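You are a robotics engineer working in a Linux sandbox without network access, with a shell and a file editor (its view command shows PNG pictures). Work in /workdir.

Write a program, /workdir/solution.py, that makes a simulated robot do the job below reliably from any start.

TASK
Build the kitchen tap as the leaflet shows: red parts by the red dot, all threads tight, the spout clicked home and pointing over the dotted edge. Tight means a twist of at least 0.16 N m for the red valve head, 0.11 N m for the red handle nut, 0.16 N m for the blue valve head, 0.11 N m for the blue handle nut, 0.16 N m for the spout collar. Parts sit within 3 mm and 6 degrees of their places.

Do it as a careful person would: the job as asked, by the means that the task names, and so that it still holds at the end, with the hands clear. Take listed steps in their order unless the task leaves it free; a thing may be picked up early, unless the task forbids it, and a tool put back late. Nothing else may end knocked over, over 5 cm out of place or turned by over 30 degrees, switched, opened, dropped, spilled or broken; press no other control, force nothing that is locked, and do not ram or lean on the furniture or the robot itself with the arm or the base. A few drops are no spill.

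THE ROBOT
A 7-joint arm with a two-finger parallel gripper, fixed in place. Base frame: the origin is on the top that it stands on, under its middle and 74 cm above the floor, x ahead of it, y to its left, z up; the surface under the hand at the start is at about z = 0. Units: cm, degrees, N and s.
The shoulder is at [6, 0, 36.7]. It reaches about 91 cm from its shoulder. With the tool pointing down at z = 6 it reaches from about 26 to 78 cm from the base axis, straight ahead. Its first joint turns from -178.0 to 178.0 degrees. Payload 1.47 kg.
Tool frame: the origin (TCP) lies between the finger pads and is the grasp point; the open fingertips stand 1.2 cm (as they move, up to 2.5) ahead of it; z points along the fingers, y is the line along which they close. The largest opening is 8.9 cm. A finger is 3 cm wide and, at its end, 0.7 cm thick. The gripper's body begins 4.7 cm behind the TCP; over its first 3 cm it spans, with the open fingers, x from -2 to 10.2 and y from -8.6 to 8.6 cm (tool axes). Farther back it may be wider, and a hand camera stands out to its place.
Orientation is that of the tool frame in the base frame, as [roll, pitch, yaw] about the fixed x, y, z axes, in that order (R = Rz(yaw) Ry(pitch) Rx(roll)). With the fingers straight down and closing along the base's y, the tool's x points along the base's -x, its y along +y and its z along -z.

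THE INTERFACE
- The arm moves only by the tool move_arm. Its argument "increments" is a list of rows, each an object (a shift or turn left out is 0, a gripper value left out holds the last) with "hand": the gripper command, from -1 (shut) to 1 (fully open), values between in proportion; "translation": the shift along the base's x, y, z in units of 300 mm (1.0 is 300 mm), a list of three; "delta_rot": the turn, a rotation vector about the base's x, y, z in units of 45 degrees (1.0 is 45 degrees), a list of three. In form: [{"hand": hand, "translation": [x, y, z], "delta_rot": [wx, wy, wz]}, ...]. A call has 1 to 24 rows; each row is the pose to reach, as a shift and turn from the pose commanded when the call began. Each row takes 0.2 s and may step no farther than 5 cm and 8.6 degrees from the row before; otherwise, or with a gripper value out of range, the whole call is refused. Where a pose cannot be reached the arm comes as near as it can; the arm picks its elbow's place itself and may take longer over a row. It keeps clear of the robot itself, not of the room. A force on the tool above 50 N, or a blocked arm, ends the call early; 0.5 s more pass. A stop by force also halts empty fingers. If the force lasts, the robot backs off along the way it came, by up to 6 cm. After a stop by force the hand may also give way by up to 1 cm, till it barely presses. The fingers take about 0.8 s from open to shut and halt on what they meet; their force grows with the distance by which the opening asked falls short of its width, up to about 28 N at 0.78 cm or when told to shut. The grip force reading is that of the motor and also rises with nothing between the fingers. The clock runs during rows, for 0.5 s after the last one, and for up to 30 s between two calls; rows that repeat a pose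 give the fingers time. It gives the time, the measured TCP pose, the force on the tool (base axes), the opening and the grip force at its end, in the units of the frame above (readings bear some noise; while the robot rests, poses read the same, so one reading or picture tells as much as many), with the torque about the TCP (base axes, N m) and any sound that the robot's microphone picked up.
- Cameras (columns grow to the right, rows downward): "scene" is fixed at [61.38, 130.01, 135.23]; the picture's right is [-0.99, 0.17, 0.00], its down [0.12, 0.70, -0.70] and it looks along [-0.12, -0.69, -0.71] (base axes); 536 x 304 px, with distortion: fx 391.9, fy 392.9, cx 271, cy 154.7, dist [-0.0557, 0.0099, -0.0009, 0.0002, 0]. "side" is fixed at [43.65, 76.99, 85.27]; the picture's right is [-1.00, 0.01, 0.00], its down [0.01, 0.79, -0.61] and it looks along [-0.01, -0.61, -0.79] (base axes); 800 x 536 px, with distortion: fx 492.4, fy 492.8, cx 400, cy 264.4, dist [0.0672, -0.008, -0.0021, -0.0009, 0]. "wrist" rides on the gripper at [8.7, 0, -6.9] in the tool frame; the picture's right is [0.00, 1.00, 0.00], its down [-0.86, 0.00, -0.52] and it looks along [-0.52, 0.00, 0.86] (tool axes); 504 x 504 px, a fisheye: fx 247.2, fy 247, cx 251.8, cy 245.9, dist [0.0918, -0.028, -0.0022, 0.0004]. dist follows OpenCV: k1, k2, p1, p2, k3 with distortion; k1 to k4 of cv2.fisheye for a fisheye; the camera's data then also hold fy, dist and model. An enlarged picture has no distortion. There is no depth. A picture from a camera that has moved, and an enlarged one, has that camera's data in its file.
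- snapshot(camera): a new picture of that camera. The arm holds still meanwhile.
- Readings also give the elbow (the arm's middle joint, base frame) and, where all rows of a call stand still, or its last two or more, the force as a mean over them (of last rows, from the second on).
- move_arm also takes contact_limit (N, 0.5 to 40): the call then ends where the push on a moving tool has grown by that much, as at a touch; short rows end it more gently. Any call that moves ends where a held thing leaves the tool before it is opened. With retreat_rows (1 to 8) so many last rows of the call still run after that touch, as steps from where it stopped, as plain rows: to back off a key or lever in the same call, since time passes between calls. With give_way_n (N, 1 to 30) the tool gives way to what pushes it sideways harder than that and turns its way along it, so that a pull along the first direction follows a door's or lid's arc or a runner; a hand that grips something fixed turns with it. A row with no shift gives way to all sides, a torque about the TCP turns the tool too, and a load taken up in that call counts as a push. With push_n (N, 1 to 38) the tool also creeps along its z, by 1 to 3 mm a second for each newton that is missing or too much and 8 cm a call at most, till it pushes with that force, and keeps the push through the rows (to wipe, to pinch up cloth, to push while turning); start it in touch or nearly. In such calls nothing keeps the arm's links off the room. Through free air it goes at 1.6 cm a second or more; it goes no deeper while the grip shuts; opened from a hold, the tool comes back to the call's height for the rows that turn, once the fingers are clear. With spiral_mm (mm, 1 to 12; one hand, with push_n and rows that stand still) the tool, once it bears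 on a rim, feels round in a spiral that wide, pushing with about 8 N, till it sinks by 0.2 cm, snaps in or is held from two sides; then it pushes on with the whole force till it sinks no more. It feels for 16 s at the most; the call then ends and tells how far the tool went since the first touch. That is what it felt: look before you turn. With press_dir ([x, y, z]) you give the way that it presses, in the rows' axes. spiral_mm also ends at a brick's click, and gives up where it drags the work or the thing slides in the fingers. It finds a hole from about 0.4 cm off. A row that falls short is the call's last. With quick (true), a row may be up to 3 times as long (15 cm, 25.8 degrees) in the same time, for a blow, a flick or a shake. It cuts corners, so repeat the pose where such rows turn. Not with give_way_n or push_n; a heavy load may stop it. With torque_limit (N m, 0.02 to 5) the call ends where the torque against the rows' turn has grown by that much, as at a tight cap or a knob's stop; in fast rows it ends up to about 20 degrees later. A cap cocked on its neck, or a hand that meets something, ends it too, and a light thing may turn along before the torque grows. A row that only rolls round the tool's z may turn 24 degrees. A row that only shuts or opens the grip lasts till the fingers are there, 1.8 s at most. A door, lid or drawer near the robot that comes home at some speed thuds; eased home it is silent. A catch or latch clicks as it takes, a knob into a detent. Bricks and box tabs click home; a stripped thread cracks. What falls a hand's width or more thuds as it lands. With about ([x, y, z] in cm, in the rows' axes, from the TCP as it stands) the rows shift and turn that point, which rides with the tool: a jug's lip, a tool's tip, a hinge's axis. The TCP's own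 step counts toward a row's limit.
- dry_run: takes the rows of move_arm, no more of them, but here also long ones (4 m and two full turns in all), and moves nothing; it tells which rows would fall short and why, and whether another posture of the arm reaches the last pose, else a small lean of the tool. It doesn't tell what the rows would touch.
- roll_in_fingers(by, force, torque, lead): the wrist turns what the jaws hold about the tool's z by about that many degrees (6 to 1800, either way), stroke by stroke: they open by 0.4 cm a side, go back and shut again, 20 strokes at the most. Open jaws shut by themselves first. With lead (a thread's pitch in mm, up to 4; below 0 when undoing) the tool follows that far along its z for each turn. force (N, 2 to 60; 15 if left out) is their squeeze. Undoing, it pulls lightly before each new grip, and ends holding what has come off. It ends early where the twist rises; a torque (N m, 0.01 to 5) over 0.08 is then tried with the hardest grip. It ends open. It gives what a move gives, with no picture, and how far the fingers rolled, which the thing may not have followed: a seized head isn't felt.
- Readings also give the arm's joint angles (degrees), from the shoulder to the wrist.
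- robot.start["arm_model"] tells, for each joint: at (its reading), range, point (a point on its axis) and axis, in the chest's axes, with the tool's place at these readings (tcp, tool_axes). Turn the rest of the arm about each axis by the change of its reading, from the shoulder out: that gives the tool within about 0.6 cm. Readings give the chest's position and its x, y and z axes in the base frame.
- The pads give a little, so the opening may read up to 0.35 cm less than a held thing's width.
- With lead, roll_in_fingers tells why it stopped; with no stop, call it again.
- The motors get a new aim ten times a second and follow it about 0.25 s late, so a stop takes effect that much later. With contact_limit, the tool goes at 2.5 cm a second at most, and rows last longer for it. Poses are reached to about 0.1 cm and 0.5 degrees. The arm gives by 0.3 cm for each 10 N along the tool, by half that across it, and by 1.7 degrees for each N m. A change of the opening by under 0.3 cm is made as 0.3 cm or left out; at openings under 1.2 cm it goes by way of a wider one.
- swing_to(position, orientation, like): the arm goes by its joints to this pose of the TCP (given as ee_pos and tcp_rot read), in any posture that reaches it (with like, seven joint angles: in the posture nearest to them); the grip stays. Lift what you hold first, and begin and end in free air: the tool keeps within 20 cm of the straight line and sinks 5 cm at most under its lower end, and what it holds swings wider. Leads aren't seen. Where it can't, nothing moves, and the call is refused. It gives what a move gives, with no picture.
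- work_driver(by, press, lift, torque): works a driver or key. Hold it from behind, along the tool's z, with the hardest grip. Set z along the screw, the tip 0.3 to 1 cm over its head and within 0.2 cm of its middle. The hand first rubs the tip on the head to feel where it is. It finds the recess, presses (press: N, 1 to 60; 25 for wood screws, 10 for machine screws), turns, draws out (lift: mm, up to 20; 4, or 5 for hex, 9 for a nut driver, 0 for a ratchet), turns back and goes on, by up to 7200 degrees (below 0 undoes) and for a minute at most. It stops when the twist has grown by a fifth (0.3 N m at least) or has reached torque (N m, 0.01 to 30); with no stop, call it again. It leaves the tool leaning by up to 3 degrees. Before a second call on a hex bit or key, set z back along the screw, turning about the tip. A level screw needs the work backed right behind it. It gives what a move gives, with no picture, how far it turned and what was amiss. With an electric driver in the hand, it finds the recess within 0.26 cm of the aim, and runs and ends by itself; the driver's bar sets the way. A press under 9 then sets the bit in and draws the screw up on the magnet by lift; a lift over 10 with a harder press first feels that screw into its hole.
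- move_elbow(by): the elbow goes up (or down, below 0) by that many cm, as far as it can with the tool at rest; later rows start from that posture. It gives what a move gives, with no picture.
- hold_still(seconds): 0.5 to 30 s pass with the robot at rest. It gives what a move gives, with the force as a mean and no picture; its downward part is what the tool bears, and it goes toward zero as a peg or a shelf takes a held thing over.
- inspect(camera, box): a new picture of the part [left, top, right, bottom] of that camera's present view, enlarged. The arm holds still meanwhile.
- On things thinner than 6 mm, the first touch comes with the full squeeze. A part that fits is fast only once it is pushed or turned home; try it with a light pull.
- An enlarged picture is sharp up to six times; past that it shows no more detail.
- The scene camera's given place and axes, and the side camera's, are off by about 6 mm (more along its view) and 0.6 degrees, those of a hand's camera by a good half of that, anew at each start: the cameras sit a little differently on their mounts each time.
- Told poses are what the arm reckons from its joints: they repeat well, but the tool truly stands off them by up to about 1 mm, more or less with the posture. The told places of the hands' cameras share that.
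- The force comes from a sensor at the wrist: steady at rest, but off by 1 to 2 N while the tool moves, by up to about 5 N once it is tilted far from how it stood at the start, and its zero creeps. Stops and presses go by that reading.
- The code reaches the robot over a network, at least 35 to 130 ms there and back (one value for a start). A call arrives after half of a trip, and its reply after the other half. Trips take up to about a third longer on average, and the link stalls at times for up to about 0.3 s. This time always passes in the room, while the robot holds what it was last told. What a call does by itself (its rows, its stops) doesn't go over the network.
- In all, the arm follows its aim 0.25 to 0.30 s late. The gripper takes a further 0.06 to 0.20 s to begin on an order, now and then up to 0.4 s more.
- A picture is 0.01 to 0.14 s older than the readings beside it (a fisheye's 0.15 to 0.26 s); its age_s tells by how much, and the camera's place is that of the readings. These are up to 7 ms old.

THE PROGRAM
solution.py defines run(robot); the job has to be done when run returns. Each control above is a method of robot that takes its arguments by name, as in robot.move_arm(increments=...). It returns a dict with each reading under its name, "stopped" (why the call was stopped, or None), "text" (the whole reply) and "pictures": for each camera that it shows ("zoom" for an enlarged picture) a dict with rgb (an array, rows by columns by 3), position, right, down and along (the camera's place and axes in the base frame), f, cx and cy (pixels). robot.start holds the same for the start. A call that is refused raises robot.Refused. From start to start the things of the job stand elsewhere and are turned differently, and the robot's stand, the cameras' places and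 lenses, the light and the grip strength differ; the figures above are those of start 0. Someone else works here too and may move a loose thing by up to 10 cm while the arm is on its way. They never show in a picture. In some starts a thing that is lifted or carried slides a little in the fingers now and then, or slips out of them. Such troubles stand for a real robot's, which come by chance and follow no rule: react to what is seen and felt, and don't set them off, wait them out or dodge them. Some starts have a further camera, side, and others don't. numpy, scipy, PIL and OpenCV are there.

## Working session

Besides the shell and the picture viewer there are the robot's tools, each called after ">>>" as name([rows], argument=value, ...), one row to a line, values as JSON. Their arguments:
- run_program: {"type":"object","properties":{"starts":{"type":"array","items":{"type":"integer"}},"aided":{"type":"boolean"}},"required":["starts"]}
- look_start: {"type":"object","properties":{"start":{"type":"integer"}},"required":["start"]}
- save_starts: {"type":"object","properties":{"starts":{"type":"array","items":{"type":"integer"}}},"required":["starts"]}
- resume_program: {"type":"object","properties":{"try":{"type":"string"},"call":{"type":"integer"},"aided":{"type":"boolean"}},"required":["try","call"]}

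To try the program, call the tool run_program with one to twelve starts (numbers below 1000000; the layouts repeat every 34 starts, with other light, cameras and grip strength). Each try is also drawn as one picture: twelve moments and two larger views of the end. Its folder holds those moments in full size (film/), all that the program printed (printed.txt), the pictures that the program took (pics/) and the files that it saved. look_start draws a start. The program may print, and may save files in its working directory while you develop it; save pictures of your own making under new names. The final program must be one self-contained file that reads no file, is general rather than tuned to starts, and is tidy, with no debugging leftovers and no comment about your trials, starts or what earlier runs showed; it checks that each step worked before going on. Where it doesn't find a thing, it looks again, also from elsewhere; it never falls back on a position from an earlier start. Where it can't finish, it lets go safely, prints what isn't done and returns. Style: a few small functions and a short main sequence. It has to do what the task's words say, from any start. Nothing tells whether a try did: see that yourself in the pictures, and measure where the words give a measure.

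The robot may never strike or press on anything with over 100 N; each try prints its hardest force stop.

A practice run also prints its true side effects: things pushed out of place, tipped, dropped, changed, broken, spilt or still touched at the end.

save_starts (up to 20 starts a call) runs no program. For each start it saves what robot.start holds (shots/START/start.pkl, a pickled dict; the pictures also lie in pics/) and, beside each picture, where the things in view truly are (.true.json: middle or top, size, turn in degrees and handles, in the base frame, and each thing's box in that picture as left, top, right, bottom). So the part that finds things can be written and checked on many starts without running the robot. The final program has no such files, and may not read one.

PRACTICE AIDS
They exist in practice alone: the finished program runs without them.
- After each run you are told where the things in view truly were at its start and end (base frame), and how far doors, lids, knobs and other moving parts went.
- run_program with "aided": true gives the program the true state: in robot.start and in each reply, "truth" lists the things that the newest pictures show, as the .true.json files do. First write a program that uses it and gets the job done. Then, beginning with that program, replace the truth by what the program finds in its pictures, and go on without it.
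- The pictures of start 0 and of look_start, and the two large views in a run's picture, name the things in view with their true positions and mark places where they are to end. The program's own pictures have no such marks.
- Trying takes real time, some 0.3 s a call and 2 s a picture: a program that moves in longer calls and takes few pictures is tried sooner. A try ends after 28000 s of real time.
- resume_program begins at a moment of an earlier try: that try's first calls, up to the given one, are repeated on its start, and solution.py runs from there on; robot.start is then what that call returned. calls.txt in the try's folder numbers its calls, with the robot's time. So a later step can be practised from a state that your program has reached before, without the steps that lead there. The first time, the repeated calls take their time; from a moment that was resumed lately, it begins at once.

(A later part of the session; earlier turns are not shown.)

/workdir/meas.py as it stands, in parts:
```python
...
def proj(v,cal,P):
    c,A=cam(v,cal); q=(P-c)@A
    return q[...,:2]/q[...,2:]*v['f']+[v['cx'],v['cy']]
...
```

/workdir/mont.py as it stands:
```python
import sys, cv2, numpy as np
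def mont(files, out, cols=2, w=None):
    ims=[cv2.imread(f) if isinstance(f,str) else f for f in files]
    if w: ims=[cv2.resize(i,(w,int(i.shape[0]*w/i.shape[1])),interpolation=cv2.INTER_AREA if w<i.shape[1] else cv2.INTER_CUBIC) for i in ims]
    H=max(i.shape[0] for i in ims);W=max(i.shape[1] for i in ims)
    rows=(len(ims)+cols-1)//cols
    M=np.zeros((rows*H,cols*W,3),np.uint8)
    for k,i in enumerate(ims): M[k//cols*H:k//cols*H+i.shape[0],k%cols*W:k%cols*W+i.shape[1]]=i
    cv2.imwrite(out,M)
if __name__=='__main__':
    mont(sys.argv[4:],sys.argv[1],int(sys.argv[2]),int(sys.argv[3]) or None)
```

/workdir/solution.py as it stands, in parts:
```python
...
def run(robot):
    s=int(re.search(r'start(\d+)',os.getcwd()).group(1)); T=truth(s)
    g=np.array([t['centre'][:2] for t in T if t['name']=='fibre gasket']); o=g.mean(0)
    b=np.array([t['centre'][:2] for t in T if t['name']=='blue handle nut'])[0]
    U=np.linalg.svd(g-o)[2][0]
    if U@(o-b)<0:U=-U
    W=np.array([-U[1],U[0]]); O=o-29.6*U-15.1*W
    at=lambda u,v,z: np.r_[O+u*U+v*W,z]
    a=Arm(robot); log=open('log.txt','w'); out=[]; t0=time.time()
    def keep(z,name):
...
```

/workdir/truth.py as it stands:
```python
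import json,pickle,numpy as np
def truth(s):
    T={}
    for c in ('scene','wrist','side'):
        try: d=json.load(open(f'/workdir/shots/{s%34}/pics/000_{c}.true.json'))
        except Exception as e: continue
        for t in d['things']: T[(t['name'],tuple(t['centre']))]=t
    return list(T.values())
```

>>> run_program(starts=[1,2,5,7,10,13,16,18,23,25,27,31])

```text
start 1: the program ran to its end; ended at 48 s after 63 calls; force stops 0; side effects: none; picture: runs/008_start1/film.png
truly, at the start (base frame, cm): chrome rosette middle [31.8, 67.2, 0.6], turned -161.0 degrees; fibre gasket middle [17.0, 57.2, 2.2], turned -90.0 degrees; chrome rosette middle [21.3, 67.6, 0.6], turned -12.0 degrees; fibre gasket middle [17.0, 49.7, 2.2], turned -90.0 degrees; chrome rosette middle [35.0, 48.4, 1.8], turned -164.0 degrees; fibre gasket middle [17.0, 42.2, 2.2], turned -90.0 degrees; valve plunger middle [23.6, 54.7, 3.1], turned -123.0 degrees; chrome shroud middle [15.5, 25.8, 2.8], turned 10.0 degrees; cross handle middle [25.0, -1.2, 2.0], turned -90.0 degrees; valve plunger middle [23.0, 47.3, 3.1], turned 29.0 degrees; chrome shroud middle [28.0, -26.5, 2.8], turned 172.0 degrees; cross handle middle [25.0, -10.2, 2.0], turned -90.0 degrees; red valve head middle [12.0, 41.4, 1.2], turned -121.0 degrees; red handle nut middle [39.4, -15.0, 0.8], turned -73.0 degrees; blue valve head middle [25.0, 40.5, 4.5], turned -90.0 degrees; blue handle nut middle [17.3, -8.2, 2.0], turned -90.0 degrees
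truly, at the end (base frame, cm): chrome rosette middle [31.8, 67.2, 0.6], turned -161.0 degrees; fibre gasket middle [17.0, 57.2, 2.2], turned -90.0 degrees; chrome rosette middle [21.3, 67.6, 0.6], turned -12.0 degrees; fibre gasket middle [17.0, 49.7, 2.2], turned -90.0 degrees; chrome rosette middle [35.0, 48.4, 1.8], turned -164.0 degrees; fibre gasket middle [17.0, 42.2, 2.2], turned -90.0 degrees; valve plunger middle [23.6, 54.7, 3.1], turned -123.0 degrees; chrome shroud middle [15.5, 25.8, 2.8], turned 10.0 degrees; cross handle middle [25.0, -1.2, 2.0], turned -90.0 degrees; valve plunger middle [23.0, 47.3, 3.1], turned 29.0 degrees; chrome shroud middle [28.0, -26.5, 2.8], turned 172.0 degrees; cross handle middle [25.0, -10.2, 2.0], turned -90.0 degrees; red valve head middle [12.0, 41.4, 1.2], turned -121.0 degrees; red handle nut middle [39.4, -15.0, 0.8], turned -73.0 degrees; blue valve head middle [25.0, 40.5, 4.5], turned -90.0 degrees; blue handle nut middle [17.3, -8.2, 2.0], turned -90.0 degrees

start 2: the program ran to its end; ended at 50 s after 64 calls; force stops 0; side effects: none; picture: runs/008_start2/film.png
truly, at the start (base frame, cm): chrome rosette middle [33.6, 59.2, 1.3], turned -4.0 degrees; fibre gasket middle [17.0, 52.2, 2.2], turned -90.0 degrees; chrome rosette middle [25.0, 62.8, 0.6], turned 47.0 degrees; fibre gasket middle [17.0, 44.7, 2.2], turned -90.0 degrees; chrome rosette middle [33.0, 36.2, 1.8], turned -90.0 degrees; fibre gasket middle [17.0, 37.2, 2.2], turned -90.0 degrees; valve plunger middle [25.0, 47.9, 3.1], turned -90.0 degrees; chrome shroud middle [39.9, -21.3, 3.3], turned 16.0 degrees; cross handle middle [25.0, -6.2, 2.0], turned -90.0 degrees; valve plunger middle [22.0, 43.0, 3.1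], turned 99.0 degrees; chrome shroud middle [31.6, -15.4, 4.0], turned -177.0 degrees; cross handle middle [25.0, -15.2, 2.0], turned -90.0 degrees; red valve head middle [12.1, 35.1, 1.2], turned -84.0 degrees; red handle nut middle [19.2, 22.7, 0.8], turned -118.0 degrees; blue valve head middle [23.8, 37.6, 2.3], turned -108.0 degrees; blue handle nut middle [17.3, -13.2, 2.0], turned -90.0 degrees
truly, at the end (base frame, cm): chrome rosette middle [33.6, 59.2, 1.3], turned -4.0 degrees; fibre gasket middle [17.0, 52.2, 2.2], turned -90.0 degrees; chrome rosette middle [25.0, 62.8, 0.6], turned 47.0 degrees; fibre gasket middle [17.0, 44.7, 2.2], turned -90.0 degrees; chrome rosette middle [33.0, 36.2, 1.8], turned -90.0 degrees; fibre gasket middle [17.0, 37.2, 2.2], turned -90.0 degrees; valve plunger middle [25.0, 47.9, 3.1], turned -90.0 degrees; chrome shroud middle [39.9, -21.3, 3.3], turned 16.0 degrees; cross handle middle [25.0, -6.2, 2.0], turned -90.0 degrees; valve plunger middle [22.0, 43.0, 3.1], turned 99.0 degrees; chrome shroud middle [31.6, -15.4, 4.0], turned -177.0 degrees; cross handle middle [25.0, -15.2, 2.0], turned -90.0 degrees; red valve head middle [12.1, 35.1, 1.2], turned -84.0 degrees; red handle nut middle [19.2, 22.7, 0.8], turned -118.0 degrees; blue valve head middle [23.8, 37.6, 2.3], turned -108.0 degrees; blue handle nut middle [17.3, -13.2, 2.0], turned -90.0 degrees

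start 5: the program ran to its end; ended at 55 s after 63 calls; force stops 0; side effects: none; picture: runs/008_start5/film.png
truly, at the start (base frame, cm): chrome rosette middle [59.9, 14.0, 1.8], turned -140.0 degrees; fibre gasket middle [48.9, 25.6, 2.2], turned -140.0 degrees; chrome rosette middle [23.3, 6.4, 0.6], turned -175.0 degrees; fibre gasket middle [43.1, 20.7, 2.2], turned -140.0 degrees; chrome rosette middle [53.8, 6.8, 1.8], turned 70.0 degrees; fibre gasket middle [37.4, 15.9, 2.2], turned -140.0 degrees; valve plunger middle [52.4, 16.9, 3.1], turned 51.0 degrees; chrome shroud middle [21.4, -38.2, 2.8], turned 176.0 degrees; cross handle middle [13.3, -22.1, 2.0], turned -135.0 degrees; valve plunger middle [46.1, 14.5, 3.1], turned 8.0 degrees; chrome shroud middle [28.3, -31.9, 2.8], turned 84.0 degrees; cross handle middle [6.9, -28.4, 2.0], turned -135.0 degrees; red valve head middle [54.5, 30.3, 1.1], turned 39.0 degrees; red handle nut middle [14.0, -43.1, 0.8], turned 6.0 degrees; blue valve head middle [41.7, 5.5, 2.3], turned -137.0 degrees; blue handle nut middle [2.9, -21.6, 2.0], turned -135.0 degrees
truly, at the end (base frame, cm): chrome rosette middle [59.9, 14.0, 1.8], turned -140.0 degrees; fibre gasket middle [48.9, 25.6, 2.2], turned -140.0 degrees; chrome rosette middle [23.3, 6.4, 0.6], turned -175.0 degrees; fibre gasket middle [43.1, 20.7, 2.2], turned -140.0 degrees; chrome rosette middle [53.8, 6.8, 1.8], turned 70.0 degrees; fibre gasket middle [37.4, 15.9, 2.2], turned -140.0 degrees; valve plunger middle [52.4, 16.9, 3.1], turned 51.0 degrees; chrome shroud middle [21.4, -38.2, 2.8], turned 176.0 degrees; cross handle middle [13.3, -22.1, 2.0], turned -135.0 degrees; valve plunger middle [46.1, 14.5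, 3.1], turned 8.0 degrees; chrome shroud middle [28.3, -31.9, 2.8], turned 84.0 degrees; cross handle middle [6.9, -28.4, 2.0], turned -135.0 degrees; red valve head middle [54.5, 30.3, 1.1], turned 39.0 degrees; red handle nut middle [14.0, -43.1, 0.8], turned 6.0 degrees; blue valve head middle [41.7, 5.5, 2.3], turned -137.0 degrees; blue handle nut middle [2.9, -21.6, 2.0], turned -135.0 degrees

start 7: the program ran to its end; ended at 49 s after 64 calls; force stops 0; side effects: none; picture: runs/008_start7/film.png
truly, at the start (base frame, cm): chrome rosette middle [70.3, 32.1, 0.6], turned -33.0 degrees; fibre gasket middle [56.0, 32.0, 2.2], turned -135.0 degrees; chrome rosette middle [55.2, 8.5, 1.8], turned -79.0 degrees; fibre gasket middle [50.7, 26.7, 2.2], turned -135.0 degrees; chrome rosette middle [29.6, 13.0, 0.6], turned 113.0 degrees; fibre gasket middle [45.4, 21.4, 2.2], turned -135.0 degrees; valve plunger middle [58.3, 20.7, 3.1], turned -149.0 degrees; chrome shroud middle [26.5, -31.9, 2.8], turned -147.0 degrees; cross handle middle [20.4, -15.0, 2.0], turned -135.0 degrees; valve plunger middle [55.4, 26.0, 3.1], turned 28.0 degrees; chrome shroud middle [41.2, -17.5, 2.8], turned 23.0 degrees; cross handle middle [14.0, -21.3, 2.0], turned -135.0 degrees; red valve head middle [65.8, 37.9, 1.3], turned 9.0 degrees; red handle nut middle [0.9, -27.5, 1.3], turned -157.0 degrees; blue valve head middle [49.8, 14.5, 4.5], turned -135.0 degrees; blue handle nut middle [10.0, -14.5, 2.0], turned -135.0 degrees
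truly, at the end (base frame, cm): chrome rosette middle [70.3, 32.1, 0.6], turned -33.0 degrees; fibre gasket middle [56.0, 32.0, 2.2], turned -135.0 degrees; chrome rosette middle [55.2, 8.5, 1.8], turned -79.0 degrees; fibre gasket middle [50.7, 26.7, 2.2], turned -135.0 degrees; chrome rosette middle [29.6, 13.0, 0.6], turned 113.0 degrees; fibre gasket middle [45.4, 21.4, 2.2], turned -135.0 degrees; valve plunger middle [58.3, 20.7, 3.1], turned -149.0 degrees; chrome shroud middle [26.5, -31.9, 2.8], turned -147.0 degrees; cross handle middle [20.4, -15.0, 2.0], turned -135.0 degrees; valve plunger middle [55.4, 26.0, 3.1], turned 28.0 degrees; chrome shroud middle [41.2, -17.5, 2.8], turned 23.0 degrees; cross handle middle [14.0, -21.3, 2.0], turned -135.0 degrees; red valve head middle [65.8, 37.9, 1.3], turned 9.0 degrees; red handle nut middle [0.9, -27.5, 1.3], turned -157.0 degrees; blue valve head middle [49.8, 14.5, 4.5], turned -135.0 degrees; blue handle nut middle [10.0, -14.5, 2.0], turned -135.0 degrees

start 10: the program ran to its end; ended at 50 s after 63 calls; force stops 0; side effects: none; picture: runs/008_start10/film.png
truly, at the start (base frame, cm): chrome rosette middle [4.2, 70.1, 0.6], turned 170.0 degrees; fibre gasket middle [17.0, 67.2, 2.2], turned -90.0 degrees; chrome rosette middle [11.0, 40.2, 0.6], turned -150.0 degrees; fibre gasket middle [17.0, 59.7, 2.2], turned -90.0 degrees; chrome rosette middle [33.0, 51.2, 1.8], turned -90.0 degrees; fibre gasket middle [17.0, 52.2, 2.2], turned -90.0 degrees; valve plunger middle [29.4, 61.0, 3.1], turned -153.0 degrees; chrome shroud middle [39.8, -5.9, 3.3], turned 97.0 degrees; cross handle middle [25.1, 5.7, 2.0], turned -91.0 degrees; valve plunger middle [29.5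, 56.9, 3.1], turned 66.0 degrees; chrome shroud middle [36.3, 6.8, 4.0], turned 102.0 degrees; cross handle middle [24.9, -3.3, 2.0], turned -91.0 degrees; red valve head middle [21.8, 42.3, 1.1], turned 16.0 degrees; red handle nut middle [42.8, 17.9, 0.8], turned -43.0 degrees; blue valve head middle [24.0, 54.0, 2.3], turned 34.0 degrees; blue handle nut middle [17.2, -1.1, 2.0], turned -91.0 degrees
truly, at the end (base frame, cm): chrome rosette middle [4.2, 70.1, 0.6], turned 170.0 degrees; fibre gasket middle [17.0, 67.2, 2.2], turned -90.0 degrees; chrome rosette middle [11.0, 40.2, 0.6], turned -150.0 degrees; fibre gasket middle [17.0, 59.7, 2.2], turned -90.0 degrees; chrome rosette middle [33.0, 51.2, 1.8], turned -90.0 degrees; fibre gasket middle [17.0, 52.2, 2.2], turned -90.0 degrees; valve plunger middle [29.4, 61.0, 3.1], turned -153.0 degrees; chrome shroud middle [39.8, -5.9, 3.3], turned 97.0 degrees; cross handle middle [25.1, 5.7, 2.0], turned -91.0 degrees; valve plunger middle [29.5, 56.9, 3.1], turned 66.0 degrees; chrome shroud middle [36.3, 6.8, 4.0], turned 102.0 degrees; cross handle middle [24.9, -3.3, 2.0], turned -91.0 degrees; red valve head middle [21.8, 42.3, 1.1], turned 16.0 degrees; red handle nut middle [42.8, 17.9, 0.8], turned -43.0 degrees; blue valve head middle [24.0, 54.0, 2.3], turned 34.0 degrees; blue handle nut middle [17.2, -1.1, 2.0], turned -91.0 degrees

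start 13: the program ran to its end; ended at 54 s after 65 calls; force stops 0; side effects: none; picture: runs/008_start13/film.png
truly, at the start (base frame, cm): chrome rosette middle [70.7, 35.1, 1.8], turned 96.0 degrees; fibre gasket middle [66.0, 42.8, 2.2], turned -134.0 degrees; chrome rosette middle [73.2, 47.0, 1.2], turned 6.0 degrees; fibre gasket middle [60.9, 37.4, 2.2], turned -134.0 degrees; chrome rosette middle [42.5, 17.0, 0.6], turned 129.0 degrees; fibre gasket middle [55.7, 32.0, 2.2], turned -134.0 degrees; valve plunger middle [67.5, 29.4, 3.1], turned -159.0 degrees; chrome shroud middle [9.4, -19.9, 2.8], turned 129.0 degrees; cross handle middle [31.0, -4.4, 2.0], turned -135.0 degrees; valve plunger middle [64.0, 32.6, 3.1], turned -39.0 degrees; chrome shroud middle [44.1, -15.3, 2.8], turned -21.0 degrees; cross handle middle [24.6, -10.7, 2.0], turned -135.0 degrees; red valve head middle [51.1, 22.8, 1.3], turned 47.0 degrees; red handle nut middle [38.0, 8.1, 0.8], turned 116.0 degrees; blue valve head middle [63.7, 23.9, 2.3], turned -79.0 degrees; blue handle nut middle [20.6, -3.9, 2.0], turned -135.0 degrees
truly, at the end (base frame, cm): chrome rosette middle [70.7, 35.1, 1.8], turned 96.0 degrees; fibre gasket middle [66.0, 42.8, 2.2], turned -134.0 degrees; chrome rosette middle [73.2, 47.0, 1.2], turned 6.0 degrees; fibre gasket middle [60.9, 37.4, 2.2], turned -134.0 degrees; chrome rosette middle [42.5, 17.0, 0.6], turned 129.0 degrees; fibre gasket middle [55.7, 32.0, 2.2], turned -134.0 degrees; valve plunger middle [67.5, 29.4, 3.1], turned -159.0 degrees; chrome shroud middle [9.4, -19.9, 2.8], turned 129.0 degrees; cross handle middle [31.0, -4.4, 2.0], turned -135.0 degrees; valve plunger middle [64.0, 32.6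, 3.1], turned -39.0 degrees; chrome shroud middle [44.1, -15.3, 2.8], turned -21.0 degrees; cross handle middle [24.6, -10.7, 2.0], turned -135.0 degrees; red valve head middle [51.1, 22.8, 1.3], turned 47.0 degrees; red handle nut middle [38.0, 8.1, 0.8], turned 116.0 degrees; blue valve head middle [63.7, 23.9, 2.3], turned -79.0 degrees; blue handle nut middle [20.6, -3.9, 2.0], turned -135.0 degrees

start 16: the program ran to its end; ended at 52 s after 64 calls; force stops 0; side effects: none; picture: runs/008_start16/film.png
truly, at the start (base frame, cm): chrome rosette middle [21.1, 17.5, 0.6], turned 152.0 degrees; fibre gasket middle [17.0, 7.2, 2.2], turned -90.0 degrees; chrome rosette middle [35.2, -10.9, 1.8], turned 10.0 degrees; fibre gasket middle [17.0, -0.3, 2.2], turned -90.0 degrees; chrome rosette middle [34.2, 18.5, 0.6], turned -169.0 degrees; fibre gasket middle [17.0, -7.8, 2.2], turned -90.0 degrees; valve plunger middle [26.7, 1.5, 3.1], turned -36.0 degrees; chrome shroud middle [21.1, -32.3, 2.8], turned -177.0 degrees; cross handle middle [25.0, -51.2, 2.0], turned -90.0 degrees; valve plunger middle [21.0, 2.1, 3.1], turned 82.0 degrees; chrome shroud middle [42.4, -55.1, 2.0], turned 96.0 degrees; cross handle middle [25.0, -60.2, 2.0], turned -90.0 degrees; red valve head middle [17.2, -19.2, 1.3], turned -178.0 degrees; red handle nut middle [35.3, -64.0, 2.0], turned -89.0 degrees; blue valve head middle [25.0, -9.5, 4.5], turned -90.0 degrees; blue handle nut middle [17.3, -58.2, 2.0], turned -90.0 degrees
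truly, at the end (base frame, cm): chrome rosette middle [21.1, 17.5, 0.6], turned 152.0 degrees; fibre gasket middle [17.0, 7.2, 2.2], turned -90.0 degrees; chrome rosette middle [35.2, -10.9, 1.8], turned 10.0 degrees; fibre gasket middle [17.0, -0.3, 2.2], turned -90.0 degrees; chrome rosette middle [34.2, 18.5, 0.6], turned -169.0 degrees; fibre gasket middle [17.0, -7.8, 2.2], turned -90.0 degrees; valve plunger middle [26.7, 1.5, 3.1], turned -36.0 degrees; chrome shroud middle [21.1, -32.3, 2.8], turned -177.0 degrees; cross handle middle [25.0, -51.2, 2.0], turned -90.0 degrees; valve plunger middle [21.0, 2.1, 3.1], turned 82.0 degrees; chrome shroud middle [42.4, -55.1, 2.0], turned 96.0 degrees; cross handle middle [25.0, -60.2, 2.0], turned -90.0 degrees; red valve head middle [17.2, -19.2, 1.3], turned -178.0 degrees; red handle nut middle [35.3, -64.0, 2.0], turned -89.0 degrees; blue valve head middle [25.0, -9.5, 4.5], turned -90.0 degrees; blue handle nut middle [17.3, -58.2, 2.0], turned -90.0 degrees

start 18: the program ran to its end; ended at 50 s after 63 calls; force stops 0; side effects: none; picture: runs/008_start18/film.png
truly, at the start (base frame, cm): chrome rosette middle [33.7, 69.1, 1.8], turned 85.0 degrees; fibre gasket middle [17.0, 67.2, 2.2], turned -90.0 degrees; chrome rosette middle [12.3, 41.5, 0.6], turned -21.0 degrees; fibre gasket middle [17.0, 59.7, 2.2], turned -90.0 degrees; chrome rosette middle [33.0, 51.2, 1.8], turned -90.0 degrees; fibre gasket middle [17.0, 52.2, 2.2], turned -90.0 degrees; valve plunger middle [21.0, 55.9, 3.1], turned -172.0 degrees; chrome shroud middle [35.9, 10.1, 4.0], turned 173.0 degrees; cross handle middle [25.0, 8.8, 2.0], turned -90.0 degrees; valve plunger middle [26.9, 58.5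, 3.1], turned 141.0 degrees; chrome shroud middle [40.7, -6.1, 2.8], turned -77.0 degrees; cross handle middle [25.0, -0.2, 2.0], turned -90.0 degrees; red valve head middle [15.6, 79.0, 1.3], turned 134.0 degrees; red handle nut middle [39.9, 18.7, 0.8], turned -111.0 degrees; blue valve head middle [27.0, 51.5, 2.3], turned -76.0 degrees; blue handle nut middle [17.3, 1.8, 2.0], turned -90.0 degrees
truly, at the end (base frame, cm): chrome rosette middle [33.7, 69.1, 1.8], turned 85.0 degrees; fibre gasket middle [17.0, 67.2, 2.2], turned -90.0 degrees; chrome rosette middle [12.3, 41.5, 0.6], turned -21.0 degrees; fibre gasket middle [17.0, 59.7, 2.2], turned -90.0 degrees; chrome rosette middle [33.0, 51.2, 1.8], turned -90.0 degrees; fibre gasket middle [17.0, 52.2, 2.2], turned -90.0 degrees; valve plunger middle [21.0, 55.9, 3.1], turned -172.0 degrees; chrome shroud middle [35.9, 10.1, 4.0], turned 173.0 degrees; cross handle middle [25.0, 8.8, 2.0], turned -90.0 degrees; valve plunger middle [26.9, 58.5, 3.1], turned 141.0 degrees; chrome shroud middle [40.7, -6.1, 2.8], turned -77.0 degrees; cross handle middle [25.0, -0.2, 2.0], turned -90.0 degrees; red valve head middle [15.6, 79.0, 1.3], turned 134.0 degrees; red handle nut middle [39.9, 18.7, 0.8], turned -111.0 degrees; blue valve head middle [27.0, 51.5, 2.3], turned -76.0 degrees; blue handle nut middle [17.3, 1.8, 2.0], turned -90.0 degrees

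start 23: the program ran to its end; ended at 49 s after 64 calls; force stops 0; side effects: none; picture: runs/008_start23/film.png
truly, at the start (base frame, cm): chrome rosette middle [75.3, -31.7, 1.2], turned 110.0 degrees; fibre gasket middle [66.3, -15.3, 2.2], turned -177.0 degrees; chrome rosette middle [73.3, -20.9, 1.4], turned -164.0 degrees; fibre gasket middle [58.8, -15.7, 2.2], turned -177.0 degrees; chrome rosette middle [34.3, -17.3, 0.6], turned -88.0 degrees; fibre gasket middle [51.3, -16.2, 2.2], turned -177.0 degrees; valve plunger middle [64.1, -28.1, 3.1], turned -160.0 degrees; chrome shroud middle [8.8, -36.9, 4.0], turned 133.0 degrees; cross handle middle [8.8, -25.0, 2.0], turned 180.0 degrees; valve plunger middle [56.8, -25.0, 3.1], turned -44.0 degrees; chrome shroud middle [-16.7, -20.6, 2.8], turned -127.0 degrees; cross handle middle [-0.2, -25.0, 2.0], turned 180.0 degrees; red valve head middle [42.7, -10.7, 1.3], turned -141.0 degrees; red handle nut middle [41.0, -19.5, 0.8], turned -37.0 degrees; blue valve head middle [50.1, -24.2, 4.5], turned -177.0 degrees; blue handle nut middle [1.8, -17.3, 2.0], turned 180.0 degrees
truly, at the end (base frame, cm): chrome rosette middle [75.3, -31.7, 1.2], turned 110.0 degrees; fibre gasket middle [66.3, -15.3, 2.2], turned -177.0 degrees; chrome rosette middle [73.3, -20.9, 1.4], turned -164.0 degrees; fibre gasket middle [58.8, -15.7, 2.2], turned -177.0 degrees; chrome rosette middle [34.3, -17.3, 0.6], turned -88.0 degrees; fibre gasket middle [51.3, -16.2, 2.2], turned -177.0 degrees; valve plunger middle [64.1, -28.1, 3.1], turned -160.0 degrees; chrome shroud middle [8.8, -36.9, 4.0], turned 133.0 degrees; cross handle middle [8.8, -25.0, 2.0], turned 180.0 degrees; valve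 plunger middle [56.8, -25.0, 3.1], turned -44.0 degrees; chrome shroud middle [-16.7, -20.6, 2.8], turned -127.0 degrees; cross handle middle [-0.2, -25.0, 2.0], turned 180.0 degrees; red valve head middle [42.7, -10.7, 1.3], turned -141.0 degrees; red handle nut middle [41.0, -19.5, 0.8], turned -37.0 degrees; blue valve head middle [50.1, -24.2, 4.5], turned -177.0 degrees; blue handle nut middle [1.8, -17.3, 2.0], turned 180.0 degrees

start 25: the program ran to its end; ended at 51 s after 65 calls; force stops 0; side effects: none; picture: runs/008_start25/film.png
truly, at the start (base frame, cm): chrome rosette middle [72.5, 24.0, 1.6], turned 41.0 degrees; fibre gasket middle [56.0, 32.0, 2.2], turned -135.0 degrees; chrome rosette middle [51.0, 10.8, 1.8], turned 46.0 degrees; fibre gasket middle [50.7, 26.7, 2.2], turned -135.0 degrees; chrome rosette middle [31.7, 11.7, 0.6], turned 162.0 degrees; fibre gasket middle [45.4, 21.4, 2.2], turned -135.0 degrees; valve plunger middle [56.4, 15.5, 3.1], turned 100.0 degrees; chrome shroud middle [37.9, -22.6, 2.8], turned 174.0 degrees; cross handle middle [20.4, -15.0, 2.0], turned -135.0 degrees; valve plunger middle [51.4, 20.3, 3.1], turned 88.0 degrees; chrome shroud middle [-0.7, -31.0, 2.8], turned -159.0 degrees; cross handle middle [14.0, -21.3, 2.0], turned -135.0 degrees; red valve head middle [38.2, 23.5, 1.5], turned 57.0 degrees; red handle nut middle [29.0, -28.1, 0.8], turned -10.0 degrees; blue valve head middle [46.9, 17.2, 2.3], turned 134.0 degrees; blue handle nut middle [10.0, -14.5, 2.0], turned -135.0 degrees
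truly, at the end (base frame, cm): chrome rosette middle [72.5, 24.0, 1.6], turned 41.0 degrees; fibre gasket middle [56.0, 32.0, 2.2], turned -135.0 degrees; chrome rosette middle [51.0, 10.8, 1.8], turned 46.0 degrees; fibre gasket middle [50.7, 26.7, 2.2], turned -135.0 degrees; chrome rosette middle [31.7, 11.7, 0.6], turned 162.0 degrees; fibre gasket middle [45.4, 21.4, 2.2], turned -135.0 degrees; valve plunger middle [56.4, 15.5, 3.1], turned 100.0 degrees; chrome shroud middle [37.9, -22.6, 2.8], turned 174.0 degrees; cross handle middle [20.4, -15.0, 2.0], turned -135.0 degrees; valve plunger middle [51.4, 20.3, 3.1], turned 88.0 degrees; chrome shroud middle [-0.7, -31.0, 2.8], turned -159.0 degrees; cross handle middle [14.0, -21.3, 2.0], turned -135.0 degrees; red valve head middle [38.2, 23.5, 1.5], turned 57.0 degrees; red handle nut middle [29.0, -28.1, 0.8], turned -10.0 degrees; blue valve head middle [46.9, 17.2, 2.3], turned 134.0 degrees; blue handle nut middle [10.0, -14.5, 2.0], turned -135.0 degrees

start 27: the program ran to its end; ended at 56 s after 65 calls; force stops 0; side effects: none; picture: runs/008_start27/film.png
truly, at the start (base frame, cm): chrome rosette middle [66.5, 19.3, 1.8], turned 164.0 degrees; fibre gasket middle [66.6, 42.6, 2.2], turned -135.0 degrees; chrome rosette middle [43.4, 17.5, 0.6], turned 131.0 degrees; fibre gasket middle [61.3, 37.3, 2.2], turned -135.0 degrees; chrome rosette middle [42.6, 33.0, 0.6], turned -158.0 degrees; fibre gasket middle [56.0, 32.0, 2.2], turned -135.0 degrees; valve plunger middle [66.1, 35.6, 3.1], turned -5.0 degrees; chrome shroud middle [17.2, -28.6, 2.0], turned -55.0 degrees; cross handle middle [31.0, -4.4, 2.0], turned -135.0 degrees; valve plunger middle [67.8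, 31.1, 3.1], turned 48.0 degrees; chrome shroud middle [42.4, -14.9, 2.8], turned 85.0 degrees; cross handle middle [24.6, -10.7, 2.0], turned -135.0 degrees; red valve head middle [48.0, 38.6, 1.3], turned -149.0 degrees; red handle nut middle [48.0, 26.4, 0.8], turned 116.0 degrees; blue valve head middle [62.7, 25.2, 2.3], turned -3.0 degrees; blue handle nut middle [20.6, -3.9, 2.0], turned -135.0 degrees
truly, at the end (base frame, cm): chrome rosette middle [66.5, 19.3, 1.8], turned 164.0 degrees; fibre gasket middle [66.6, 42.6, 2.2], turned -135.0 degrees; chrome rosette middle [43.4, 17.5, 0.6], turned 131.0 degrees; fibre gasket middle [61.3, 37.3, 2.2], turned -135.0 degrees; chrome rosette middle [42.6, 33.0, 0.6], turned -158.0 degrees; fibre gasket middle [56.0, 32.0, 2.2], turned -135.0 degrees; valve plunger middle [66.1, 35.6, 3.1], turned -5.0 degrees; chrome shroud middle [17.2, -28.6, 2.0], turned -55.0 degrees; cross handle middle [31.0, -4.4, 2.0], turned -135.0 degrees; valve plunger middle [67.8, 31.1, 3.1], turned 48.0 degrees; chrome shroud middle [42.4, -14.9, 2.8], turned 85.0 degrees; cross handle middle [24.6, -10.7, 2.0], turned -135.0 degrees; red valve head middle [48.0, 38.6, 1.3], turned -149.0 degrees; red handle nut middle [48.0, 26.4, 0.8], turned 116.0 degrees; blue valve head middle [62.7, 25.2, 2.3], turned -3.0 degrees; blue handle nut middle [20.6, -3.9, 2.0], turned -135.0 degrees

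start 31: the program ran to its end; ended at 55 s after 65 calls; force stops 0; side effects: none; picture: runs/008_start31/film.png
truly, at the start (base frame, cm): chrome rosette middle [77.7, -14.3, 0.6], turned -167.0 degrees; fibre gasket middle [67.2, -17.0, 2.2], turned 180.0 degrees; chrome rosette middle [53.2, -35.4, 1.8], turned -92.0 degrees; fibre gasket middle [59.7, -17.0, 2.2], turned 180.0 degrees; chrome rosette middle [37.9, -11.6, 0.6], turned -143.0 degrees; fibre gasket middle [52.2, -17.0, 2.2], turned 180.0 degrees; valve plunger middle [62.7, -26.6, 3.1], turned -113.0 degrees; chrome shroud middle [-15.0, -38.6, 3.3], turned 174.0 degrees; cross handle middle [8.4, -25.9, 2.0], turned 179.0 degrees; valve plunger middle [58.3, -22.4, 3.1], turned -1.0 degrees; chrome shroud middle [12.5, -33.7, 4.0], turned 180.0 degrees; cross handle middle [-0.6, -25.7, 2.0], turned 179.0 degrees; red valve head middle [67.7, -21.8, 2.3], turned 116.0 degrees; red handle nut middle [25.2, -20.8, 0.8], turned -2.0 degrees; blue valve head middle [48.9, -28.5, 2.3], turned -133.0 degrees; blue handle nut middle [1.6, -18.0, 2.0], turned 179.0 degrees
truly, at the end (base frame, cm): chrome rosette middle [77.7, -14.3, 0.6], turned -167.0 degrees; fibre gasket middle [67.2, -17.0, 2.2], turned 180.0 degrees; chrome rosette middle [53.2, -35.4, 1.8], turned -92.0 degrees; fibre gasket middle [59.7, -17.0, 2.2], turned 180.0 degrees; chrome rosette middle [37.9, -11.6, 0.6], turned -143.0 degrees; fibre gasket middle [52.2, -17.0, 2.2], turned 180.0 degrees; valve plunger middle [62.7, -26.6, 3.1], turned -113.0 degrees; chrome shroud middle [-15.0, -38.6, 3.3], turned 174.0 degrees; cross handle middle [8.4, -25.9, 2.0], turned 179.0 degrees; valve plunger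 middle [58.3, -22.4, 3.1], turned -1.0 degrees; chrome shroud middle [12.5, -33.7, 4.0], turned 180.0 degrees; cross handle middle [-0.6, -25.7, 2.0], turned 179.0 degrees; red valve head middle [67.7, -21.8, 2.3], turned 116.0 degrees; red handle nut middle [25.2, -20.8, 0.8], turned -2.0 degrees; blue valve head middle [48.9, -28.5, 2.3], turned -133.0 degrees; blue handle nut middle [1.6, -18.0, 2.0], turned 179.0 degrees
```

```bash
cd /workdir; ls -l --time-style=full-iso runs/008*/views.pkl | awk '{print $7,$9}'; grep -l short runs/008*/printed.txt
```

```text
10:33:12.749518402 runs/008_start1/views.pkl
10:33:22.441517967 runs/008_start10/views.pkl
10:32:23.173520628 runs/008_start13/views.pkl
10:33:42.729517056 runs/008_start16/views.pkl
10:33:46.045516907 runs/008_start18/views.pkl
10:32:37.645519979 runs/008_start2/views.pkl
10:33:50.045516727 runs/008_start23/views.pkl
10:33:18.257518155 runs/008_start25/views.pkl
10:32:24.829520554 runs/008_start27/views.pkl
10:33:48.613516791 runs/008_start31/views.pkl
10:32:36.245520041 runs/008_start5/views.pkl
10:33:23.117517936 runs/008_start7/views.pkl
```

```bash
cd /workdir
cat > /tmp/a.py <<'E'
import sys,glob,re; sys.path.insert(0,'/workdir')
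from meas import *
from truth import truth
img=np.full((900,1100,3),255,np.uint8)
col={'red':(0,0,255),'blue':(255,0,0),'gasket':(200,0,200),'brass':(0,200,220),'board':(30,60,110),'table':(0,170,0),'white':(0,0,0),'chrome':(150,150,150)}
rng=np.random.default_rng(0);pts=[]
for f in sorted(glob.glob('runs/00[68]_start*/views.pkl')):
    s=int(re.search(r'start(\d+)',f).group(1)); D=pickle.load(open(f,'rb')); T=truth(s); O,U=D['O'],D['U']; W=np.array([-U[1],U[0]])
    S=[]
    for t in T:
        c=np.array(t['centre']); n=t['name']
        if 'nut' in n and t['tilt']<3: S.append((n.split()[0],c+[0,0,.7]))
        if 'valve head' in n: 
            a,y=np.radians([t['tilt'],t['yaw']]); ax=np.array([np.sin(a)*np.cos(y),np.sin(a)*np.sin(y),np.cos(a)])
            if t['tilt']>80: S+=[('brass',c-ax*2)]*2
        if 'plunger' in n: S.append(('brass',c-[0,0,1.1]))
        if 'rosette' in n and t['tilt']<3: S.append(('chrome',c+[2.1,0,.5]))
    for k in range(4):
        S+=[('board',np.r_[O+U*rng.uniform(-40,-22)+W*rng.uniform(11,13),1.2]),('table',np.r_[O+U*rng.uniform(-10,10)+W*rng.uniform(-20,-12),0]),('white',np.r_[O+U*rng.uniform(-6,6)+W*4,4.5])]
    for v in D['views']:
        if v['name']!='tile' or v['f']<450: continue
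        L=np.log(cv2.GaussianBlur(v['rgb'],(0,0),1).astype(np.float32)+8)
        for n,p in S:
            u=proj(v,np.zeros(6),p)
            if (u>5).all() and (u<499).all():
                l=L[int(u[1]),int(u[0])]; pts.append((n,l[0]-l[1],l[1]-l[2]))
        g=[t for t in T if 'gasket' in t['name']][0]; u=proj(v,np.zeros(6),np.array(g['centre'])).astype(int)
        if (u>30).all() and (u<470).all():
            w=L[u[1]-20:u[1]+20,u[0]-20:u[0]+20].reshape(-1,3); l=w[np.argsort(w[:,0]-w[:,1])[-60]]; pts.append(('gasket',l[0]-l[1],l[1]-l[2]))
px=lambda a,b:(int(400+a*300),int(560-b*300))
for a in np.arange(-1,2.3,.25): cv2.line(img,px(a,-2),px(a,3),(220,)*3); cv2.putText(img,'%g'%a,px(a,-1),0,.4,0); cv2.line(img,px(-2,a),px(3,a),(220,)*3); cv2.putText(img,'%g'%a,px(-1.3,a),0,.4,0)
for k in rng.permutation(len(pts)): n,a,b=pts[k]; cv2.circle(img,px(a,b),2,col[n],-1)
cv2.imwrite('/tmp/m.png',img)
E
python3 /tmp/a.py
```

```text
(no output)
```

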